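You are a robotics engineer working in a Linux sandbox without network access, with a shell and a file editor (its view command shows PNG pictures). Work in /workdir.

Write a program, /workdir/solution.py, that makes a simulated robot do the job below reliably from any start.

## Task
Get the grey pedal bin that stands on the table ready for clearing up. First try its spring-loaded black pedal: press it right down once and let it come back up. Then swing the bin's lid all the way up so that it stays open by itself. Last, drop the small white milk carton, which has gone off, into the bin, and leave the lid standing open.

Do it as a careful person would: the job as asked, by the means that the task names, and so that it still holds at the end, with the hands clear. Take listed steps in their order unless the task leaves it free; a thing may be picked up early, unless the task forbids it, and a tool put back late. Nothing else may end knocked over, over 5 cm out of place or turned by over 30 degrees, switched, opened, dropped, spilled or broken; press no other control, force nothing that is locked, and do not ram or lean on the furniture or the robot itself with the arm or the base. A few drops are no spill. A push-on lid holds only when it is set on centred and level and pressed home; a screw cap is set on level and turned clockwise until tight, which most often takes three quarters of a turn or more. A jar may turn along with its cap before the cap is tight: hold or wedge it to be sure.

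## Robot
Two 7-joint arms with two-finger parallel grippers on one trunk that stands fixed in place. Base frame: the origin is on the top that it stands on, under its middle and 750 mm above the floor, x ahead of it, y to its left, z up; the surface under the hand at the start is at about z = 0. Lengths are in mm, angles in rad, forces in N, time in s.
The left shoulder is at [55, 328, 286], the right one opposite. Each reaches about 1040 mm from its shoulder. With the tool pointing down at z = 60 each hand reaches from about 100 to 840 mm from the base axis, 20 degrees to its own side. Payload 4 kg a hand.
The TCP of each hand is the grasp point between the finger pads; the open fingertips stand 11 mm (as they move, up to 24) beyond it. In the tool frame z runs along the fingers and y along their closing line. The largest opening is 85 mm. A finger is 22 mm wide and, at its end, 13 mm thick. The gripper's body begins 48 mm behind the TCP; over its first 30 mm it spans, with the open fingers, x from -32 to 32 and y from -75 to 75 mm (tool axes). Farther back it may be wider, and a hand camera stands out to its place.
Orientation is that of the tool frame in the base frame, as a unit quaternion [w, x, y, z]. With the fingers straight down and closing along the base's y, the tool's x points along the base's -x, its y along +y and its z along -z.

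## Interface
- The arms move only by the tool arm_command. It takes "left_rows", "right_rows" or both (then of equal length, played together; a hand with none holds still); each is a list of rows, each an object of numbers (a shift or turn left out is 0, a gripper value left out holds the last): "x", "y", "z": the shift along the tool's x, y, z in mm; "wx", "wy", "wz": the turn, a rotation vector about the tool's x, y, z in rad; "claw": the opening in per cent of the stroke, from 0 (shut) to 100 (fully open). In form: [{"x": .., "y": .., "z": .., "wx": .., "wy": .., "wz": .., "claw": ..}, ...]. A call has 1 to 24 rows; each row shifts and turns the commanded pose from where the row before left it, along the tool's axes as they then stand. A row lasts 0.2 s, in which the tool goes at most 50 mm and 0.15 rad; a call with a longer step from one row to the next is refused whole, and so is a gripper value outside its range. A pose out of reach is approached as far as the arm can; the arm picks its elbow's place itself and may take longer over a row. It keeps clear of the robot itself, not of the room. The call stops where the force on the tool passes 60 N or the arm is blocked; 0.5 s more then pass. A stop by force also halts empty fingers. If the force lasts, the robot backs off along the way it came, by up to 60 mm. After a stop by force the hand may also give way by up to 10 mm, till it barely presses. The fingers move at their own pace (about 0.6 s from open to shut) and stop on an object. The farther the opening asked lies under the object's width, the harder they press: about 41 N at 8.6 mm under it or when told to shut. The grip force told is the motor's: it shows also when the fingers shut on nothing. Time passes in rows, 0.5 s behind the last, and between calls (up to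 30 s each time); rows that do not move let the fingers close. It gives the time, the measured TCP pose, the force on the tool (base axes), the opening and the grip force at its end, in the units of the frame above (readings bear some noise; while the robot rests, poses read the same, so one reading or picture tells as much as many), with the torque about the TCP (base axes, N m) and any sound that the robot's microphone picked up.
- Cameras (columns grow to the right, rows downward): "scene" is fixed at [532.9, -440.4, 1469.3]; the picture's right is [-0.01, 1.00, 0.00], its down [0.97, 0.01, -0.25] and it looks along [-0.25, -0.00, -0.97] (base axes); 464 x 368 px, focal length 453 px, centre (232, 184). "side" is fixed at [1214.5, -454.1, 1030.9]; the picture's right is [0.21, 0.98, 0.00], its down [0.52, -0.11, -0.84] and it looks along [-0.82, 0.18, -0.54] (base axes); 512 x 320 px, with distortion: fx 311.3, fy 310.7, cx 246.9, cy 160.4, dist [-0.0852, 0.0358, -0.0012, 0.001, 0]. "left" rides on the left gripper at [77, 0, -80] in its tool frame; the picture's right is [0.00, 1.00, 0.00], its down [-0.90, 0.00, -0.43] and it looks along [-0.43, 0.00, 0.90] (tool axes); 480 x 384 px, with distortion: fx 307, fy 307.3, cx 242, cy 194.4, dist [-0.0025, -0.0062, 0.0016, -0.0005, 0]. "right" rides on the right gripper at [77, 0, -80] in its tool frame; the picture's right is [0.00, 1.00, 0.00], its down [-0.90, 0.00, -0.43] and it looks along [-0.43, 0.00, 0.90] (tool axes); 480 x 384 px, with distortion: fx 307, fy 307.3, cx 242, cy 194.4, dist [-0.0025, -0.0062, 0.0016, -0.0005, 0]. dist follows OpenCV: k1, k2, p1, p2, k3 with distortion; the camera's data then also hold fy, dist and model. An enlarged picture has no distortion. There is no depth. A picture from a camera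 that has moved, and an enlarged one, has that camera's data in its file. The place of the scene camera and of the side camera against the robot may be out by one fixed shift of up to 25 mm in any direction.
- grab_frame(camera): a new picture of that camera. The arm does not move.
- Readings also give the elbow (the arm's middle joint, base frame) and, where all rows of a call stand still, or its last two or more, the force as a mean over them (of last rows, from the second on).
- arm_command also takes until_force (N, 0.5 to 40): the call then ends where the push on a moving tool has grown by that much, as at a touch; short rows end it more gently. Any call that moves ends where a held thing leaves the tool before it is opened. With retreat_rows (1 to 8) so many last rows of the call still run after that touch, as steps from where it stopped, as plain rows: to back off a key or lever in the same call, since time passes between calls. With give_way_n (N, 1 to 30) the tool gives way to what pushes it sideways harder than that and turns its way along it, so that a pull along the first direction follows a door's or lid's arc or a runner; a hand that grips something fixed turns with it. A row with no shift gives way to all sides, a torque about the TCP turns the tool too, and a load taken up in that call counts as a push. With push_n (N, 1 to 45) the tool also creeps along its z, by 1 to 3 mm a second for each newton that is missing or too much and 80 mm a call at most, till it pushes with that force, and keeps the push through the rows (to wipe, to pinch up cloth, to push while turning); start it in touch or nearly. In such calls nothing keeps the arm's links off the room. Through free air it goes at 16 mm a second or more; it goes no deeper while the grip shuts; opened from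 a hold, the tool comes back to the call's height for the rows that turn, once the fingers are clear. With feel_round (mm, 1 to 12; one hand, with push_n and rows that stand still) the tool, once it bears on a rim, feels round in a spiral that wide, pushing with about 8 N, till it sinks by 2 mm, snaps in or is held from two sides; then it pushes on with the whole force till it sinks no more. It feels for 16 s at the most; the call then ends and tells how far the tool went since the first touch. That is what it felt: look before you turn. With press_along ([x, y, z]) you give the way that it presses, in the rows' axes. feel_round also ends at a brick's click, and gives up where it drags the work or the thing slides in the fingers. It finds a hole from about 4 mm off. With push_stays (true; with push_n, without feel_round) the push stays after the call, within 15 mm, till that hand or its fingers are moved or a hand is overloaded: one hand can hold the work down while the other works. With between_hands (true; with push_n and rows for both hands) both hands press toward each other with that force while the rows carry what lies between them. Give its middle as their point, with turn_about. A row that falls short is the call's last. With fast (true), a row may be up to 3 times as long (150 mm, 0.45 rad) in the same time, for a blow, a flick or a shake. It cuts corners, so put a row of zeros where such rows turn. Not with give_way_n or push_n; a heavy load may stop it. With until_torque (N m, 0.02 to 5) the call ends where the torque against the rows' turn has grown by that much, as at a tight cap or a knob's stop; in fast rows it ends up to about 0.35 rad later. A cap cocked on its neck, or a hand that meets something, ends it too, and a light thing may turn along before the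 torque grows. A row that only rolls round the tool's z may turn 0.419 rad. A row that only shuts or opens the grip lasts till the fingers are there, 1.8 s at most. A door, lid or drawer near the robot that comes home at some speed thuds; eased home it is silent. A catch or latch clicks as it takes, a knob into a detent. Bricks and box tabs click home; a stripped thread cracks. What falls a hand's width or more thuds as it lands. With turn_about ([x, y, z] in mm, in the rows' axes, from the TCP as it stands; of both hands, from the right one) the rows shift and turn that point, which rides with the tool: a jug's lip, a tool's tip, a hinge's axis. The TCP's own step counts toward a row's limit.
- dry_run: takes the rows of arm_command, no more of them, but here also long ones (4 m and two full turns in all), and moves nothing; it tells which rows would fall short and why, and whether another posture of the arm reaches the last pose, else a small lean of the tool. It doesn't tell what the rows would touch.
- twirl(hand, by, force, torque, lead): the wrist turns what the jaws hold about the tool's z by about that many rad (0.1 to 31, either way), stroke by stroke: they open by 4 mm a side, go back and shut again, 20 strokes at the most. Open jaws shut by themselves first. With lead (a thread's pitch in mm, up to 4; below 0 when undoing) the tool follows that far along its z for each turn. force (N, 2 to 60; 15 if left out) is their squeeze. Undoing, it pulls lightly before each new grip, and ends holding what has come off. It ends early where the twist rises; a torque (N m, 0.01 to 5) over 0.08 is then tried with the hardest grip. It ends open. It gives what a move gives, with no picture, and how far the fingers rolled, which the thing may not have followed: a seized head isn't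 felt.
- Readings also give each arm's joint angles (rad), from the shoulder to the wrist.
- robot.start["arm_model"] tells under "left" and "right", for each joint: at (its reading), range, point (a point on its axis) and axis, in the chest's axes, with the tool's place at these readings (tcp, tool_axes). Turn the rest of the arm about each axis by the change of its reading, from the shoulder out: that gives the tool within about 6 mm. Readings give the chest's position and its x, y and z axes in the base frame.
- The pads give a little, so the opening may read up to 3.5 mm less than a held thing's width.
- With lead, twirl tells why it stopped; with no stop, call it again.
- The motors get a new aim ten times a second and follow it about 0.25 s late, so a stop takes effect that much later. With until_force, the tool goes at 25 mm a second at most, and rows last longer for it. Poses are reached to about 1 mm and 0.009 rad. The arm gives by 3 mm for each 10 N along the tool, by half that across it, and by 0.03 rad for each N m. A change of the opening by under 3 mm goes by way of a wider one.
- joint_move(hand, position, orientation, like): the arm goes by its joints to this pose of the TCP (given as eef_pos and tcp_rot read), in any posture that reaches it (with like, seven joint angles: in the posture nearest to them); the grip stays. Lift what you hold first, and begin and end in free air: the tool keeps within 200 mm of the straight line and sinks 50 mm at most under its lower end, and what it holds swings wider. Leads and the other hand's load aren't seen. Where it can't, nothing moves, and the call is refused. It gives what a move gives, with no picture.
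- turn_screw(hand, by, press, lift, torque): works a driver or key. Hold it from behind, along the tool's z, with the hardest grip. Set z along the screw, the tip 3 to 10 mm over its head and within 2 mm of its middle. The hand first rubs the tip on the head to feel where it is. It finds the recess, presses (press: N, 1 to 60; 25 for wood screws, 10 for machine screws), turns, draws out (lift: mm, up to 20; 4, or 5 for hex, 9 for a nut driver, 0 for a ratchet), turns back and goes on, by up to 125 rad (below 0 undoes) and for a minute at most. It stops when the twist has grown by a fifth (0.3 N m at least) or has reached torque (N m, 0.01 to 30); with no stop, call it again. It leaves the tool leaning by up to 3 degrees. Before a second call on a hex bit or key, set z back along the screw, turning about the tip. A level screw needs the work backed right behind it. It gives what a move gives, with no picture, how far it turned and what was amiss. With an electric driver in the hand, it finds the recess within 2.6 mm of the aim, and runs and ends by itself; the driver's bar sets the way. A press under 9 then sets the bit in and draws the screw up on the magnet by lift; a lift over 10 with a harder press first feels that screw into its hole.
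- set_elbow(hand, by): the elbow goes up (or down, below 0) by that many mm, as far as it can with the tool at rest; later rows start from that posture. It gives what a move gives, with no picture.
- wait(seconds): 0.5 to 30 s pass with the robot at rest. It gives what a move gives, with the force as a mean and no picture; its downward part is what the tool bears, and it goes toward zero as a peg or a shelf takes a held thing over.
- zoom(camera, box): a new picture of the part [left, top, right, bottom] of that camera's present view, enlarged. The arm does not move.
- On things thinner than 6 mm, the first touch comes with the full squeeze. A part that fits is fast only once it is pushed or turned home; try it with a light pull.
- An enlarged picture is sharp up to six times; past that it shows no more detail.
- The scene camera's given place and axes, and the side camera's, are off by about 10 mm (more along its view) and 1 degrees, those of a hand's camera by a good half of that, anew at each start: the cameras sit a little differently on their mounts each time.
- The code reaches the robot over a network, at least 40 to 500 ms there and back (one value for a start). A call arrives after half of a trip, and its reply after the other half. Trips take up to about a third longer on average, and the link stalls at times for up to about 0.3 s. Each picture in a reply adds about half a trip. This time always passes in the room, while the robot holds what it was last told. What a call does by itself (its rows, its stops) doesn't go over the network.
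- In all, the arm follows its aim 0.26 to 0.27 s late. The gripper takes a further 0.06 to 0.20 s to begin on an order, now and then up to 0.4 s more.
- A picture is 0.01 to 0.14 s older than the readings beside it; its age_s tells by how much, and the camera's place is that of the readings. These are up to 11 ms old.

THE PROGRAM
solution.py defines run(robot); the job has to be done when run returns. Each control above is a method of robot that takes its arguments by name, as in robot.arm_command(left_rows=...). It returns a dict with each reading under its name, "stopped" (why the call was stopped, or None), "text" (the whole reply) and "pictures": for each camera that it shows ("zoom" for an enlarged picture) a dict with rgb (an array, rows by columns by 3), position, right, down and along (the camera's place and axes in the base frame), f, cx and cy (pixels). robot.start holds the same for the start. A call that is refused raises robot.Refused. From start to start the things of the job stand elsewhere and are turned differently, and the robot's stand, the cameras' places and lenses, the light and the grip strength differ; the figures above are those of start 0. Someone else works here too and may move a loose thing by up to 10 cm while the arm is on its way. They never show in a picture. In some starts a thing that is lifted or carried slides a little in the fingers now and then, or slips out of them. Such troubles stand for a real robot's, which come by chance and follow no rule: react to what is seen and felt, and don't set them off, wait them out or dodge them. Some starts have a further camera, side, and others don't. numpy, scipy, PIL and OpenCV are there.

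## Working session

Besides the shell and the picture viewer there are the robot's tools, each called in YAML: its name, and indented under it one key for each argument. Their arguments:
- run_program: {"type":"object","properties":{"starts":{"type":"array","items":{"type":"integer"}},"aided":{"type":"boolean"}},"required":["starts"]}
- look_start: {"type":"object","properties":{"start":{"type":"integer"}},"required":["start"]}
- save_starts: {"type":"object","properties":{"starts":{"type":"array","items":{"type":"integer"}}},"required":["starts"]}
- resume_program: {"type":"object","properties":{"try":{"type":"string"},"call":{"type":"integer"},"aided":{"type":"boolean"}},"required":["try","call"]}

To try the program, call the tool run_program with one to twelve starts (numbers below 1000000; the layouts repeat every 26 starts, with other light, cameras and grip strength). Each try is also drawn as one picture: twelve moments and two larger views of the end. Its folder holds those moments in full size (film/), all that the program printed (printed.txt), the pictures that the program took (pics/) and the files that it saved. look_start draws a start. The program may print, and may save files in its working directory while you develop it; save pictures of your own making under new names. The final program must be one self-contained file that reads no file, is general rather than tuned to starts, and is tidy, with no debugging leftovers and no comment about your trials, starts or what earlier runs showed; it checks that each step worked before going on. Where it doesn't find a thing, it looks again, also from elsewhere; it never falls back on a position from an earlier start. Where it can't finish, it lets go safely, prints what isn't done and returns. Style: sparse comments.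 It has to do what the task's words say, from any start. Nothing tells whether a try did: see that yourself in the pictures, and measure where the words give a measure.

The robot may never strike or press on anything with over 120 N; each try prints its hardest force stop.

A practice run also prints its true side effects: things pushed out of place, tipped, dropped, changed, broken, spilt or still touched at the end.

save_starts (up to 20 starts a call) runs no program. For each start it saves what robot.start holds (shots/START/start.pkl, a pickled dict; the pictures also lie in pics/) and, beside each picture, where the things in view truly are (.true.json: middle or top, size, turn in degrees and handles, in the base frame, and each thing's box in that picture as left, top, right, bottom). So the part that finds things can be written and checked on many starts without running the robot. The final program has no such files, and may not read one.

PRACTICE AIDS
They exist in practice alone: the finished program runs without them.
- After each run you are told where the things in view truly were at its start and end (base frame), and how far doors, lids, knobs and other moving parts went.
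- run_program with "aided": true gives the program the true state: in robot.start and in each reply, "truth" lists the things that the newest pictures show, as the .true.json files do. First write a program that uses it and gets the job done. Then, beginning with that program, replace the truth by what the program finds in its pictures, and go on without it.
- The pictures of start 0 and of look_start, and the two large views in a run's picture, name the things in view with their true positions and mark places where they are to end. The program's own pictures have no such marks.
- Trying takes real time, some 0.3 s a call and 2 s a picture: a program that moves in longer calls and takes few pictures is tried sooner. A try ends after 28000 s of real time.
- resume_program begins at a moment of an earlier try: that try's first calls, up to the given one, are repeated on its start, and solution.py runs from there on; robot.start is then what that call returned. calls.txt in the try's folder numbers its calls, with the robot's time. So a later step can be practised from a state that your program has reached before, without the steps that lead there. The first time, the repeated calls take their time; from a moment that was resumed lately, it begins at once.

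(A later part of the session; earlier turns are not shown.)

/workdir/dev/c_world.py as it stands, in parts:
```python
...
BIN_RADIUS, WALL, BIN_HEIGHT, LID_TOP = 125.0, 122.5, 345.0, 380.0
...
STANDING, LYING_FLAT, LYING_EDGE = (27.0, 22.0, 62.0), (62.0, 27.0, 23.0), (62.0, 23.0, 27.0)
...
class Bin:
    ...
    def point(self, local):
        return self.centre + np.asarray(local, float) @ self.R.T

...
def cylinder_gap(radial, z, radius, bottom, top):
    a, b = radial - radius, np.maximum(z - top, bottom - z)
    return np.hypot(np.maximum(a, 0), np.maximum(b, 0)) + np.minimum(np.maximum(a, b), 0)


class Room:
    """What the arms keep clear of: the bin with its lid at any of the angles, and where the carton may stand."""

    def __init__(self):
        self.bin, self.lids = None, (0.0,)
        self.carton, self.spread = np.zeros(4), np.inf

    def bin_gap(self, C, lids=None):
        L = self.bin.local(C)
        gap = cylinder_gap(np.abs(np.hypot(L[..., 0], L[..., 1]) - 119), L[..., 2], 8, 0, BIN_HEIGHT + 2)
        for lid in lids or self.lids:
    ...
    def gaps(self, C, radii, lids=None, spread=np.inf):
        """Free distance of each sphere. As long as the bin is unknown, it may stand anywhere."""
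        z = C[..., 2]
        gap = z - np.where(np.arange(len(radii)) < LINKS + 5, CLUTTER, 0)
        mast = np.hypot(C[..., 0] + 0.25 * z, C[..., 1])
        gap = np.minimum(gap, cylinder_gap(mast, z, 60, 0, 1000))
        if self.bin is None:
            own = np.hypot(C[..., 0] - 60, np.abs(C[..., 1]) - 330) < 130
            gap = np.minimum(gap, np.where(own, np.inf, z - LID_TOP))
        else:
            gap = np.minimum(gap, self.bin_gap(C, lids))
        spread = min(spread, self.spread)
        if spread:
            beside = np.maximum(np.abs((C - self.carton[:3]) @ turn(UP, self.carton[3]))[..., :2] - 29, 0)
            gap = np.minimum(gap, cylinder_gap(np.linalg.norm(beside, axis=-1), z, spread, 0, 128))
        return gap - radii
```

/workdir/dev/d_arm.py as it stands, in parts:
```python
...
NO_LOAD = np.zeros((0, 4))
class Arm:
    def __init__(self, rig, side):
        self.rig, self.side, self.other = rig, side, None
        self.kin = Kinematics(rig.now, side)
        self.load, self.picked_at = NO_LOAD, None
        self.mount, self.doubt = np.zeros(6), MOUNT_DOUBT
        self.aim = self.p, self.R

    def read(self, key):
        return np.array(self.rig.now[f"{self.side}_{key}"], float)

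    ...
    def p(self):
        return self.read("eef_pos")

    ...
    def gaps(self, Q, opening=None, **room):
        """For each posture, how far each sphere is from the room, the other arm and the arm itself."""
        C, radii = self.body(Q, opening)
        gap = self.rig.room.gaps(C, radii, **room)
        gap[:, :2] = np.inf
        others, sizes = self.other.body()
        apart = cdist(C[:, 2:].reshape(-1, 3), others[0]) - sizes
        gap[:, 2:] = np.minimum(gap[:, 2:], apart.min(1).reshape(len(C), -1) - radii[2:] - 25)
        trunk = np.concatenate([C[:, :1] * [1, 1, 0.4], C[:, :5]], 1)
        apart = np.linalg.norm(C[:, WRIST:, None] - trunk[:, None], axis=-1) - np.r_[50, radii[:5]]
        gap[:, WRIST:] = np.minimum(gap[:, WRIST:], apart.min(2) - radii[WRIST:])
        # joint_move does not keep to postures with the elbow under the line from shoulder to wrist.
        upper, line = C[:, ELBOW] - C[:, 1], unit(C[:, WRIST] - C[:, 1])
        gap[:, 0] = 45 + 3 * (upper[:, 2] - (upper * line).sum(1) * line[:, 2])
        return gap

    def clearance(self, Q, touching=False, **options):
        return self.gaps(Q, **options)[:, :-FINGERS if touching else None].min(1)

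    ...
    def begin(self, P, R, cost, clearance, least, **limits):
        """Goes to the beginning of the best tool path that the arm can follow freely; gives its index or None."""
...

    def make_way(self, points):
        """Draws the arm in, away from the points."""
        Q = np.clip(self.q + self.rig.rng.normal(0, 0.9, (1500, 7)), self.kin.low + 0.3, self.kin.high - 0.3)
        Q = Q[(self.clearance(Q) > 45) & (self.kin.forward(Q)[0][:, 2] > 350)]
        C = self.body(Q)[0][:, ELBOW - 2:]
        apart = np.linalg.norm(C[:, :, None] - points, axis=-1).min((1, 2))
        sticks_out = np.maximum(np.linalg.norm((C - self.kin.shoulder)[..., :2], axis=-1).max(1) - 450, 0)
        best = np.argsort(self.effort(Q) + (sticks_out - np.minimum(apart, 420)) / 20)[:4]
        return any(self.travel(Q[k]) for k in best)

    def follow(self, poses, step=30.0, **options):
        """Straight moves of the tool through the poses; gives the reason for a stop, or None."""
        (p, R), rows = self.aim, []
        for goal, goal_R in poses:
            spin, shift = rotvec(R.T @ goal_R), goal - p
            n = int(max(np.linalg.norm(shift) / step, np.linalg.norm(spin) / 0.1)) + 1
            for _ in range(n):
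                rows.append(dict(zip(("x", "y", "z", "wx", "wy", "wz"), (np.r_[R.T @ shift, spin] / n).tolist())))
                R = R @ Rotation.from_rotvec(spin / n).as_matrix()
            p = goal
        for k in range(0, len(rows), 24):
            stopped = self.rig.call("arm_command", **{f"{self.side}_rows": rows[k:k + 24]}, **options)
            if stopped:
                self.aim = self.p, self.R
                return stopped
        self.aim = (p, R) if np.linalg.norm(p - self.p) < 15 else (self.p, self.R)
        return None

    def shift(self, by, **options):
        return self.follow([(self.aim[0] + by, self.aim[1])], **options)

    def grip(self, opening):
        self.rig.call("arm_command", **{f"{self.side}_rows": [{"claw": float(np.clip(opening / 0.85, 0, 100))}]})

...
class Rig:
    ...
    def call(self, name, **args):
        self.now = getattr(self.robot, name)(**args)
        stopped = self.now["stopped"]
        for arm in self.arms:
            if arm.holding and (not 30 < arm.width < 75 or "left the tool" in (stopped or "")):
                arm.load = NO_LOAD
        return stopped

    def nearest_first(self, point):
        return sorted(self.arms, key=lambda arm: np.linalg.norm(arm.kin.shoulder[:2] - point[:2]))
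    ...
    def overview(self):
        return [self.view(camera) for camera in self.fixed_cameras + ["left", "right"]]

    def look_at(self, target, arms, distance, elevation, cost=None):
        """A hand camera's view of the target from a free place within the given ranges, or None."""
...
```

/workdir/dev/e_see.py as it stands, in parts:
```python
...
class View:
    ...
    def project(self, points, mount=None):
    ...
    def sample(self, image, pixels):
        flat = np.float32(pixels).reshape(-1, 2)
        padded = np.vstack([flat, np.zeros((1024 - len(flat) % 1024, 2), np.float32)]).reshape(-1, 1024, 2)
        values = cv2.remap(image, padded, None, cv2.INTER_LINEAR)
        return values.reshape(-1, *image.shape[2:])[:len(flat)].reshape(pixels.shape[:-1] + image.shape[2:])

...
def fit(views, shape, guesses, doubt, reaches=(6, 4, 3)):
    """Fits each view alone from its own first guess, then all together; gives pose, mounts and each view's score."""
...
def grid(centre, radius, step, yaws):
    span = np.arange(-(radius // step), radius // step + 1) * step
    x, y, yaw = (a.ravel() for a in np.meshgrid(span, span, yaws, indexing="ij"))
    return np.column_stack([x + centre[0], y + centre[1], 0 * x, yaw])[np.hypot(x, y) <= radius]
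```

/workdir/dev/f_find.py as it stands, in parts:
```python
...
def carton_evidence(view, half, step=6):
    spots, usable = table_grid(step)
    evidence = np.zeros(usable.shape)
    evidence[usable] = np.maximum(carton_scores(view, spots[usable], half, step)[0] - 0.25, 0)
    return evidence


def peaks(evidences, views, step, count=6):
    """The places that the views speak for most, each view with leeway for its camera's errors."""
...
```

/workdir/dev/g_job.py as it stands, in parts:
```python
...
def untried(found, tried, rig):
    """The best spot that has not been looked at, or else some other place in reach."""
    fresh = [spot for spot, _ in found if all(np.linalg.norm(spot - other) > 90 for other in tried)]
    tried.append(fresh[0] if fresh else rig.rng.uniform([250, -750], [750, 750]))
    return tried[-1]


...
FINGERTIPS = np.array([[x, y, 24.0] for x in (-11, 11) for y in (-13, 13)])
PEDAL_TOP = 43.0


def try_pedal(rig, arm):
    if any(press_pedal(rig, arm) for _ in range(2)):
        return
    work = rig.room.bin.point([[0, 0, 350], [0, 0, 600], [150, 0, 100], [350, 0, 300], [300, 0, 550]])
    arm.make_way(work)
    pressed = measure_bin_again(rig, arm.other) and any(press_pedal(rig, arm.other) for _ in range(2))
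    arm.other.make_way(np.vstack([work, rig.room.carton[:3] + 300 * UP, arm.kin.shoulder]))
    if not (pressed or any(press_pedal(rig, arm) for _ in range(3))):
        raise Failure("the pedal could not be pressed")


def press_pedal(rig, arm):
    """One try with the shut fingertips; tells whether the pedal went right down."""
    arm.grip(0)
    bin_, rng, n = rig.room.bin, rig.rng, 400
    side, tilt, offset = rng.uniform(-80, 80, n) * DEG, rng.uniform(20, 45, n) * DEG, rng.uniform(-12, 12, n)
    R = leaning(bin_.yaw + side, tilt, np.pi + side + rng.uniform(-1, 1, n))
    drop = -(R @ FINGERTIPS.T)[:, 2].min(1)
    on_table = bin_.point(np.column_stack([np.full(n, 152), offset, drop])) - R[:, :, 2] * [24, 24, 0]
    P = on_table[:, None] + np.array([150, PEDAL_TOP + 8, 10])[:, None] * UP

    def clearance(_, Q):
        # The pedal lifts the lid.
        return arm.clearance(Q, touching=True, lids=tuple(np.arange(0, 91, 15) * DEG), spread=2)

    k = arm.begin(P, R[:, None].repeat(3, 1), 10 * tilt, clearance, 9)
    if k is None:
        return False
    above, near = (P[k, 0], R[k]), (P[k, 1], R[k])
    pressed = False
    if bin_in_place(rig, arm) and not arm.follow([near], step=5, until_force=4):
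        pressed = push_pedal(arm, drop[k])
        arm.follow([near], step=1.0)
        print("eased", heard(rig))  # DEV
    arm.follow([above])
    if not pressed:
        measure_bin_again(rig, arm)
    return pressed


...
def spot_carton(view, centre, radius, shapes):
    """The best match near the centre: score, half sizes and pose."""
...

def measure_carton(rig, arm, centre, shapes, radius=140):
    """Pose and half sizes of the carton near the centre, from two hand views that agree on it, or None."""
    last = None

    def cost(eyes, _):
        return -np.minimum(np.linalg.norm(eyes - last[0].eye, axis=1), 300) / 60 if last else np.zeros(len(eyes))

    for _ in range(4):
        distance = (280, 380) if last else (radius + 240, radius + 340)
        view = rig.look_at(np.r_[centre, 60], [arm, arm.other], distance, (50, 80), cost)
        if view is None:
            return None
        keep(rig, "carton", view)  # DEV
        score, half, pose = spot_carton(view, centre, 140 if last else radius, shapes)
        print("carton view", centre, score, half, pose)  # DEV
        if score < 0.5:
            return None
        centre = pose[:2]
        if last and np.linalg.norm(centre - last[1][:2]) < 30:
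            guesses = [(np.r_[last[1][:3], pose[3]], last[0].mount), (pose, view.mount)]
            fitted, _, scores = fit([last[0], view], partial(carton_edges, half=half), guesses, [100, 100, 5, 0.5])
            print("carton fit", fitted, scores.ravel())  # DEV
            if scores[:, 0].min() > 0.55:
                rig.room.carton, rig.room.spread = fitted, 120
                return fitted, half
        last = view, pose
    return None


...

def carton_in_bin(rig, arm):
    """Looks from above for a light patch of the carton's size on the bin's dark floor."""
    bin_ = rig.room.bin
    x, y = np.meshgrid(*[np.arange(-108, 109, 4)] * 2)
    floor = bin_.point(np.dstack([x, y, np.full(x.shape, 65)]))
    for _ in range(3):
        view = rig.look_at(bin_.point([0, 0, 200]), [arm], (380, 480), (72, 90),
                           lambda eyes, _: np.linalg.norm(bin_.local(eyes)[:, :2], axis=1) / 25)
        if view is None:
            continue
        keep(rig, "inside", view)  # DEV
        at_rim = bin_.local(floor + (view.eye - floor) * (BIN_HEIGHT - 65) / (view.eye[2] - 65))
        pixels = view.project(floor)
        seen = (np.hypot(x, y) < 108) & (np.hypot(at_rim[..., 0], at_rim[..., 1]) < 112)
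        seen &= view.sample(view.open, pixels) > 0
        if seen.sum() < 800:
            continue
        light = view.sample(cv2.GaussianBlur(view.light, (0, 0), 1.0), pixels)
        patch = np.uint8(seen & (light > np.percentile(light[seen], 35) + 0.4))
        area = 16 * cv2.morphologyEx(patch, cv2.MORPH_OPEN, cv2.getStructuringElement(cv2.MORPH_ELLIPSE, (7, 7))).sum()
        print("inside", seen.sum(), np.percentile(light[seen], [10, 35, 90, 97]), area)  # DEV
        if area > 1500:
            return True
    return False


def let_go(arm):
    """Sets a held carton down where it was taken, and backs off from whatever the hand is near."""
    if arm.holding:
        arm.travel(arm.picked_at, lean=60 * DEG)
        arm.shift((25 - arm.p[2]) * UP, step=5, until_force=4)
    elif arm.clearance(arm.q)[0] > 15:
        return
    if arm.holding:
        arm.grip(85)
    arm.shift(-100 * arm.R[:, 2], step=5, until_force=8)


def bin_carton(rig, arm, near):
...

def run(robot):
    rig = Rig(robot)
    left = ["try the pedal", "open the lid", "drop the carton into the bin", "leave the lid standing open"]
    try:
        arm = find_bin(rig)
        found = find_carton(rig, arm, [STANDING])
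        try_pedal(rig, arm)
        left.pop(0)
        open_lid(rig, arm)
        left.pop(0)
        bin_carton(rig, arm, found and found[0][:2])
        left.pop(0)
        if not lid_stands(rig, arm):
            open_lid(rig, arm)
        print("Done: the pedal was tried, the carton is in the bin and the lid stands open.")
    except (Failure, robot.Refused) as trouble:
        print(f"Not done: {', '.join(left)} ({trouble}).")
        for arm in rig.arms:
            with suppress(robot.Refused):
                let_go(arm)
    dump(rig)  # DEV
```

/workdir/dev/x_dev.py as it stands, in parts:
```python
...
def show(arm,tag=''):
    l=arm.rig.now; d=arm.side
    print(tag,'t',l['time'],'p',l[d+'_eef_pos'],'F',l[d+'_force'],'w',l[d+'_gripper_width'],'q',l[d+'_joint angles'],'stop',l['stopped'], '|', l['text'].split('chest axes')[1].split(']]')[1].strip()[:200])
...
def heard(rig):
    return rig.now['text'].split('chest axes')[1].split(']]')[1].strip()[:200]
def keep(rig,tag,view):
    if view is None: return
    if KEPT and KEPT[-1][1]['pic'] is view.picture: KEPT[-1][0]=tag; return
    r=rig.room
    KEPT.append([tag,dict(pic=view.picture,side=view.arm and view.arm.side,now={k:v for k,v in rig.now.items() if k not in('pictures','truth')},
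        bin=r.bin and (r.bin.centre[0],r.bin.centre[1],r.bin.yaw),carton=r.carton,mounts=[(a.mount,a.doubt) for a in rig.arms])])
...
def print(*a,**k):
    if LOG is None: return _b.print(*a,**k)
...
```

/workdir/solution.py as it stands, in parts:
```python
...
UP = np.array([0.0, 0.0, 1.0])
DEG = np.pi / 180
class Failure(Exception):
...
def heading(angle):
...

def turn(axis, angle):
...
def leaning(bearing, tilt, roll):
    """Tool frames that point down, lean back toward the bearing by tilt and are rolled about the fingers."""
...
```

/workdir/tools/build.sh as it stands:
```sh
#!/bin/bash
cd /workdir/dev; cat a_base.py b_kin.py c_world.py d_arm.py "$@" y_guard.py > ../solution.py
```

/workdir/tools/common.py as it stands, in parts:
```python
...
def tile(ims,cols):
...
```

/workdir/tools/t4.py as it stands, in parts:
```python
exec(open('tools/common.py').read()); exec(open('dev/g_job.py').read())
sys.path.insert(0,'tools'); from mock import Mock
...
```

```bash
cd /workdir; python3 - <<'E'
s=open('dev/c_world.py').read()
s=s.replace('''    """What the arms keep clear of: the bin with its lid at any of the angles, and where the carton may stand."""
''','''    """What the arms keep clear of: the bin with its lid at any of some angles, and the carton with a spread round it."""
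''')
s=s.replace("self.carton, self.spread = np.zeros(4), np.inf","self.carton, self.half, self.spread, self.fallen = np.zeros(4), STANDING, np.inf, False")
s=s.replace('''            beside = np.maximum(np.abs((C - self.carton[:3]) @ turn(UP, self.carton[3]))[..., :2] - 29, 0)
            gap = np.minimum(gap, cylinder_gap(np.linalg.norm(beside, axis=-1), z, spread, 0, 128))
''','''            beside = np.maximum(np.abs((C - self.carton[:3]) @ turn(UP, self.carton[3])) - self.half, 0)
            gap = np.minimum(gap, cylinder_gap(np.hypot(beside[..., 0], beside[..., 1]), z, spread, 0, 128))
''')
open('dev/c_world.py','w').write(s)

s=open('dev/d_arm.py').read()
a=s.index("    def make_way"); b=s.index("    def follow(self")
s=s[:a]+s[b:]
s=s.replace("- radii[2:] - 25)","- radii[2:] - 40)")
s=s.replace("self.load, self.picked_at = NO_LOAD, None","self.load, self.taken = NO_LOAD, None")
s=s.replace('''                arm.load = NO_LOAD
''','''                arm.load = NO_LOAD
                self.room.carton, self.room.spread, self.room.fallen = np.r_[arm.p[:2], 0, 0], np.inf, True
                print("let go at", arm.p, self.now["time"], heard(self))  # DEV
''')
open('dev/d_arm.py','w').write(s)

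s=open('dev/g_job.py').read()
a=s.index('def try_pedal'); b=s.index('def press_pedal')
s=s[:a]+'''def try_pedal(rig, arm):
    for attempt in range(7):
        if press_pedal(rig, arm):
            return
        if attempt % 2 and np.linalg.norm(rig.room.carton[:3] - rig.room.bin.point(PEDAL)) < 260:
            move_carton_aside(rig, arm)
    raise Failure("the pedal could not be pressed")


'''+s[b:]
s=s.replace("PEDAL_TOP = 43.0","PEDAL = np.array([152.0, 0.0, 43.0])").replace("PEDAL_TOP","PEDAL[2]").replace("np.full(n, 152)","np.full(n, PEDAL[0])").replace("spread=2)","spread=10)")
s=s.replace("rng.uniform(-80, 80, n) * DEG, rng.uniform(20, 45, n) * DEG","rng.uniform(-75, 75, n) * DEG, rng.uniform(20, 42, n) * DEG").replace("np.pi + side + rng.uniform(-1, 1, n)","np.pi + side + rng.uniform(-0.8, 0.8, n)").replace("10 * tilt, clearance, 9)","10 * tilt, clearance, 10)")
a=s.index('def measure_carton'); b=s.index('def carton_in_bin')
s=s[:a]+'''def measure_carton(rig, arm, centre, radius, shapes):
    """Puts the carton into the room if two hand views agree on it near the centre."""
    last = None

    def cost(eyes, _):
        return -np.minimum(np.linalg.norm(eyes - last[0].eye, axis=1), 300) / 60 if last else np.zeros(len(eyes))

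    for _ in range(4):
        distance = (280, 380) if last else (radius + 240, radius + 340)
        view = rig.look_at(np.r_[centre, 60], [arm, arm.other], distance, (50, 80), cost)
        if view is None:
            return False
        keep(rig, "carton", view)  # DEV
        score, half, pose = spot_carton(view, centre, 140 if last else radius, shapes)
        print("carton view", centre, score, half, pose)  # DEV
        if score < 0.5:
            return False
        centre = pose[:2]
        if last and np.linalg.norm(centre - last[1][:2]) < 30:
            guesses = [(np.r_[last[1][:3], pose[3]], last[0].mount), (pose, view.mount)]
            fitted, _, scores = fit([last[0], view], partial(carton_edges, half=half), guesses, [100, 100, 5, 0.5])
            print("carton fit", fitted, scores.ravel())  # DEV
            if scores[:, 0].min() > 0.55:
                rig.room.carton, rig.room.half, rig.room.spread = fitted, half, 120
                return True
        last = view, pose
    return False


def find_carton(rig, arm):
    """Looks for the carton where it last was, and then all over the table."""
    room, views, evidences, tried = rig.room, [], [], []
    shapes = [STANDING] + [LYING_FLAT, LYING_EDGE] * room.fallen
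    arm.grip(85)
    if room.carton.any() and measure_carton(rig, arm, room.carton[:2], 220 if room.fallen else 140, shapes):
        return True
    room.spread = np.inf
    for _ in range(6):
        views += rig.overview()
        evidences += [np.max([carton_evidence(view, half) for half in shapes], 0) for view in views[len(evidences):]]
        if measure_carton(rig, arm, untried(peaks(evidences, views, 6), tried, rig), 140, shapes):
            return True
    return False


def pick_up(rig, arm):
    """Takes the carton from above by two of its long sides and lifts it; tells whether the fingers had it."""
    n, pose, half = 120, rig.room.carton, rig.room.half
    standing = half == STANDING
    tilt = rig.rng.uniform(-1, 1, n) ** 3 * 40 * DEG
    R = leaning(pose[3] + standing * np.pi / 2 + np.pi * rig.rng.integers(2, size=n), tilt, 0)
    middle = np.r_[pose[:2], max(pose[2], 0) + half[2]]
    # Any deeper, and the links behind the pads would meet the carton first.
    grasp = middle + np.maximum(half[2] - 25 + 17 * np.abs(tilt), 2)[:, None] * UP
    P = np.stack([grasp - 120 * R[:, :, 2], grasp, grasp + 110 * UP], 1)
    k = arm.begin(P, R[:, None].repeat(3, 1), 15 * np.abs(tilt), lambda _, Q: arm.clearance(Q, spread=0), 0)
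    if k is None:
        return False
    view = rig.view(arm.side)
    keep(rig, "pregrasp", view)  # DEV
    seen, _, scores = fit([view], partial(carton_edges, half=half), [(pose, view.mount)], [4, 4, 3, 0.1], (10, 6, 3))
    print("pregrasp", seen - pose, scores, tilt[k] / DEG)  # DEV
    if scores[0, 0] < 0.45 or np.linalg.norm((seen - pose)[:2]) > 8:
        return False
    arm.follow([(P[k, 1], R[k])], step=5, until_force=4)
    show(arm, "down")  # DEV
    if np.linalg.norm(arm.p - P[k, 1]) < 10:
        arm.grip(0)
        show(arm, "gripped")  # DEV
        if 38 < arm.width < 68:
            # The last sphere leaves room for the carton to slide down in the fingers.
            length = UP if standing else heading(pose[3])
            centres = middle + np.array([40 * length, 0 * length, -40 * length, -(half[2] + 3) * UP])
            arm.load, arm.taken = np.column_stack([(centres - arm.p) @ arm.R, np.full(4, 42)]), (arm.p, arm.R)
            rig.room.spread = 0
            arm.follow([(P[k, 2], R[k])], step=12)
            show(arm, "lifted")  # DEV
            return True
        arm.grip(85)
    arm.follow([(P[k, 0], R[k])], step=15)
    return False


def set_down(rig, arm, spots, cost):
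    """Stands the held carton, as it stood, on one of the spots."""
    grasps = np.column_stack([spots, np.full(len(spots), arm.taken[0][2])])
    spins = rig.rng.uniform(-np.pi, np.pi, len(spots))
    R = Rotation.from_rotvec(spins[:, None] * UP).as_matrix() @ arm.taken[1]
    P = grasps[:, None] + np.array([130, 90])[:, None] * UP
    k = arm.begin(P, R[:, None].repeat(2, 1), cost + np.abs(spins), lambda _, Q: arm.clearance(Q), 0, lean=60 * DEG)
    if k is not None:
        if arm.follow([(grasps[k] - 12 * UP, R[k])], step=3, until_force=2):
            arm.grip(85)
        arm.follow([(P[k, 0], R[k])], step=15)


def move_carton_aside(rig, arm):
    """Moves the carton from the pedal to a bare patch of the table."""
    room = rig.room
    view = find_carton(rig, arm) and rig.look_at(room.carton[:3], [arm], (520, 640), (65, 90))
    if not view:
        return
    keep(rig, "aside", view)  # DEV
    spots = grid(room.carton, 260, 20, [0])[:, :3]
    spots = spots[(np.linalg.norm(spots - room.bin.point(PEDAL), axis=1) > 270)
                  & (np.linalg.norm(spots - room.bin.centre, axis=1) > 300)]
    pixels = view.project(spots[:, None] + grid([0, 0], 60, 8, [0])[:, :3])
    bareness = (np.abs(view.sample(view.light, pixels) - view.dark) < 0.45) * view.sample(view.open, pixels)
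    cost = 150 * (1 - bareness.mean(1)) + np.linalg.norm(spots - room.carton[:3], axis=1) / 40
    best = np.argsort(cost)[:12].repeat(12)
    print("aside", spots[best[::12]], cost[best[::12]])  # DEV
    if pick_up(rig, arm):
        for _ in range(3):
            if arm.holding:
                set_down(rig, arm, spots[best, :2], cost[best])
        if arm.holding:
            raise Failure("the carton could not be set aside")
    find_carton(rig, arm)


def drop_in(rig, arm):
    """Lowers the held carton into the bin's mouth and lets go."""
    n, rng = 200, rig.rng
    tilt = rng.uniform(0, 1, n) ** 2 * 45 * DEG
    R = leaning(rng.uniform(-np.pi, np.pi, n), tilt, rng.uniform(-np.pi, np.pi, n))
    centred = rig.room.bin.point([10, 0, BIN_HEIGHT]) - R @ arm.load[1, :3]
    P = centred[:, None] + np.array([150, 60, -20])[:, None] * UP
    k = arm.begin(P, R[:, None].repeat(3, 1), 15 * tilt, lambda _, Q: arm.clearance(Q, opening=85), 15, lean=60 * DEG)
    if k is not None:
        show(arm, "over")  # DEV
        keep(rig, "over", rig.view(arm.side))  # DEV
        arm.follow([(P[k, 2], R[k])], step=5, until_force=8)
        show(arm, "lowered")  # DEV
        arm.grip(85)
        arm.follow([(P[k, 0], R[k])], step=20)


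'''+s[b:]
a=s.index('def let_go'); b=s.index('def run(')
s=s[:a]+'''def bin_carton(rig, arm):
    for _ in range(8):
        if not find_carton(rig, arm):
            raise Failure("the carton was not found")
        if not pick_up(rig, arm):
            continue
        for _ in range(3):
            if arm.holding:
                drop_in(rig, arm)
        if arm.holding:
            raise Failure("the carton could not be brought over the bin")
        if np.linalg.norm(rig.room.carton[:3] - rig.room.bin.centre) < 170 and carton_in_bin(rig, arm):
            return
    raise Failure("the carton could not be put into the bin")


def let_go(rig, arm):
    """Sets a held carton down where it was taken, and backs off from whatever the hand is near."""
    if arm.holding:
        set_down(rig, arm, np.tile(arm.taken[0][:2], (40, 1)), np.zeros(40))
    if arm.holding:
        arm.shift((25 - arm.p[2]) * UP, step=5, until_force=4)
        arm.grip(85)
    if rig.room.bin and arm.clearance(arm.q)[0] < 10:
        arm.shift(-100 * arm.R[:, 2], step=5, until_force=8)


'''+s[b:]
s=s.replace("found = find_carton(rig, arm, [STANDING])","find_carton(rig, arm)").replace("bin_carton(rig, arm, found and found[0][:2])","bin_carton(rig, arm)").replace("let_go(arm)","let_go(rig, arm)")
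open('dev/g_job.py','w').write(s)
E
tools/build.sh e_see.py f_find.py x_dev.py g_job.py; python3 -c "import ast;ast.parse(open('solution.py').read())"
```

```text
(no output)
```

run_program:
  starts: [22,0]

```text
start 22: the program ran to its end; ended at 44 s after 36 calls; force stops 0; side effects: bin lid was not taken as far as it goes; picture: runs/015_start22/film.png
truly, at the start (base frame, mm): pedal middle [250.0, -420.0, 39.0], turned to -0.0 degrees (shut 0.0, open 6.0); pedal bin lid middle [250.0, -569.0, 363.0], turned to -0.0 degrees (shut 0.0, open 94.0); milk carton middle [342.0, -303.0, 62.0], turned 139.0 degrees; spool of braid middle [330.0, 300.0, 11.0], turned -98.0 degrees; long wooden rule middle [410.0, 411.0, 2.0], turned 0.0 degrees; pedal bin middle [250.0, -570.0, 173.0], turned -180.0 degrees; sorting tray middle [530.0, 260.0, 18.0], turned -90.0 degrees; magnifying glass middle [320.0, 150.0, 9.0], turned -10.0 degrees; hook rig middle [555.0, -364.0, 0.0]; hook pouch middle [333.0, -131.0, 11.0]; hook rig middle [575.0, -353.0, 0.0]; empty pouch middle [505.0, -168.0, 2.0]
truly, at the end (base frame, mm): pedal middle [250.0, -420.0, 39.0], turned to -0.0 degrees (shut 0.0, open 6.0); pedal bin lid middle [250.0, -569.0, 363.0], turned to -0.0 degrees (shut 0.0, open 94.0); milk carton middle [342.0, -303.0, 62.0], turned 139.0 degrees
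truly, parts that move: pedal turns from 0 (shut) to 6 (open) degrees: -0 at the start, -0 to -0 on the way, -0 at the end; pedal bin lid turns from 0 (shut) to 94 (open) degrees: -0 at the start, -0 to -0 on the way, -0 at the end
Not done: try the pedal, open the lid, drop the carton into the bin, leave the lid standing open (the bin was not found).
END t 43.7

start 0: the program ran to its end; ended at 229 s after 116 calls; force stops 0; side effects: none; picture: runs/015_start0/film.png
truly, at the start (base frame, mm): pedal middle [250.0, -420.0, 39.0], turned to -0.0 degrees (shut 0.0, open 6.0); pedal bin lid middle [250.0, -569.0, 363.0], turned to -0.0 degrees (shut 0.0, open 94.0); milk carton middle [586.0, -48.0, 63.0], turned -155.0 degrees; spool of braid middle [330.0, 300.0, 11.0], turned -98.0 degrees; long wooden rule middle [410.0, 411.0, 2.0], turned 0.0 degrees; pedal bin middle [250.0, -570.0, 173.0], turned -180.0 degrees; sorting tray middle [530.0, 260.0, 18.0], turned -90.0 degrees; magnifying glass middle [320.0, 150.0, 9.0], turned -10.0 degrees; hook rig middle [555.0, -364.0, 0.0]; hook pouch middle [333.0, -131.0, 11.0]; hook rig middle [575.0, -353.0, 0.0]; empty pouch middle [505.0, -168.0, 2.0]
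truly, at the end (base frame, mm): pedal middle [250.0, -420.0, 39.0], turned to -0.0 degrees (shut 0.0, open 6.0); pedal bin lid middle [250.0, -718.0, 474.0], turned to 94.0 degrees (shut 0.0, open 94.0); milk carton middle [295.0, -594.0, 92.0], turned 88.0 degrees; spool of braid middle [330.0, 300.0, 11.0], turned -98.0 degrees; long wooden rule middle [410.0, 411.0, 2.0], turned 0.0 degrees; sorting tray middle [530.0, 260.0, 18.0], turned -90.0 degrees; magnifying glass middle [320.0, 150.0, 9.0], turned -10.0 degrees
truly, parts that move: pedal turns from 0 (shut) to 6 (open) degrees: -0 at the start, -0 to 6.5 on the way, -0 at the end; pedal bin lid turns from 0 (shut) to 94 (open) degrees: -0 at the start, -0 to 94 on the way, 94 at the end
let go at [584.3 -48.5 209.9] 175.8 stopped in row 10 (right hand): the held thing left the tool; the commanded pose is now the measured one
let go at [ 240.4 -552.8  360.1] 219.3 heard: thud
Done: the pedal was tried, the carton is in the bin and the lid stands open.
END t 228.8
```

```bash
cd /workdir; ls; ls runs | tail -20; cat runs/015_start22/log.txt | head -100; wc -l dev/*.py
```

```text
dev
pics
runs
shots
solution.py
start0
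tools
view
004_start0
005_start9
006_start3
006_start9
007_start3
007_start9
008_start0
008_start3
009_start12
009_start22
009_start45
009_start88
011_start0
012_start0
012_start22
012_start3
013_start3
014_start0
015_start0
015_start22
bin first [ 404. -468.] [ 452.27 -392.93   -0.14    0.  ] [ -0.96  -1.21 -12.56   0.    -0.01   0.  ] 0.18385294757924167
bin first [296. -12.] [314.8  -96.87   0.15  -0.  ] [ 0.45  1.49 13.71 -0.    0.    0.  ] 0.30251605755708366
bin first [704.  84.] [749.47  69.05  -0.13   0.  ] [  1.52   0.14 -11.57   0.    -0.     0.  ] 0.2566616690944418
bin first [ 429.77 -128.24] [ 341.05 -179.04    0.22    0.  ] [ 1.7   2.39 18.7  -0.    0.   -0.  ] 0.29855351626033827
bin first [547.07 108.36] [551.27   4.69   0.15   0.  ] [-0.64  0.49 14.58  0.   -0.    0.  ] 0.26135754793787047
Not done: try the pedal, open the lid, drop the carton into the bin, leave the lid standing open (the bin was not found).
END t 43.7
   50 dev/a_base.py
   79 dev/b_kin.py
   66 dev/c_world.py
  264 dev/d_arm.py
   23 dev/e1.py
   21 dev/e2.py
   61 dev/e3.py
   14 dev/e4.py
   27 dev/e5.py
   20 dev/e6.py
  232 dev/e_see.py
  104 dev/f_find.py
  442 dev/g_job.py
   32 dev/kin0.py
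   49 dev/lib0.py
   33 dev/x_dev.py
    5 dev/y_guard.py
 1522 total
```

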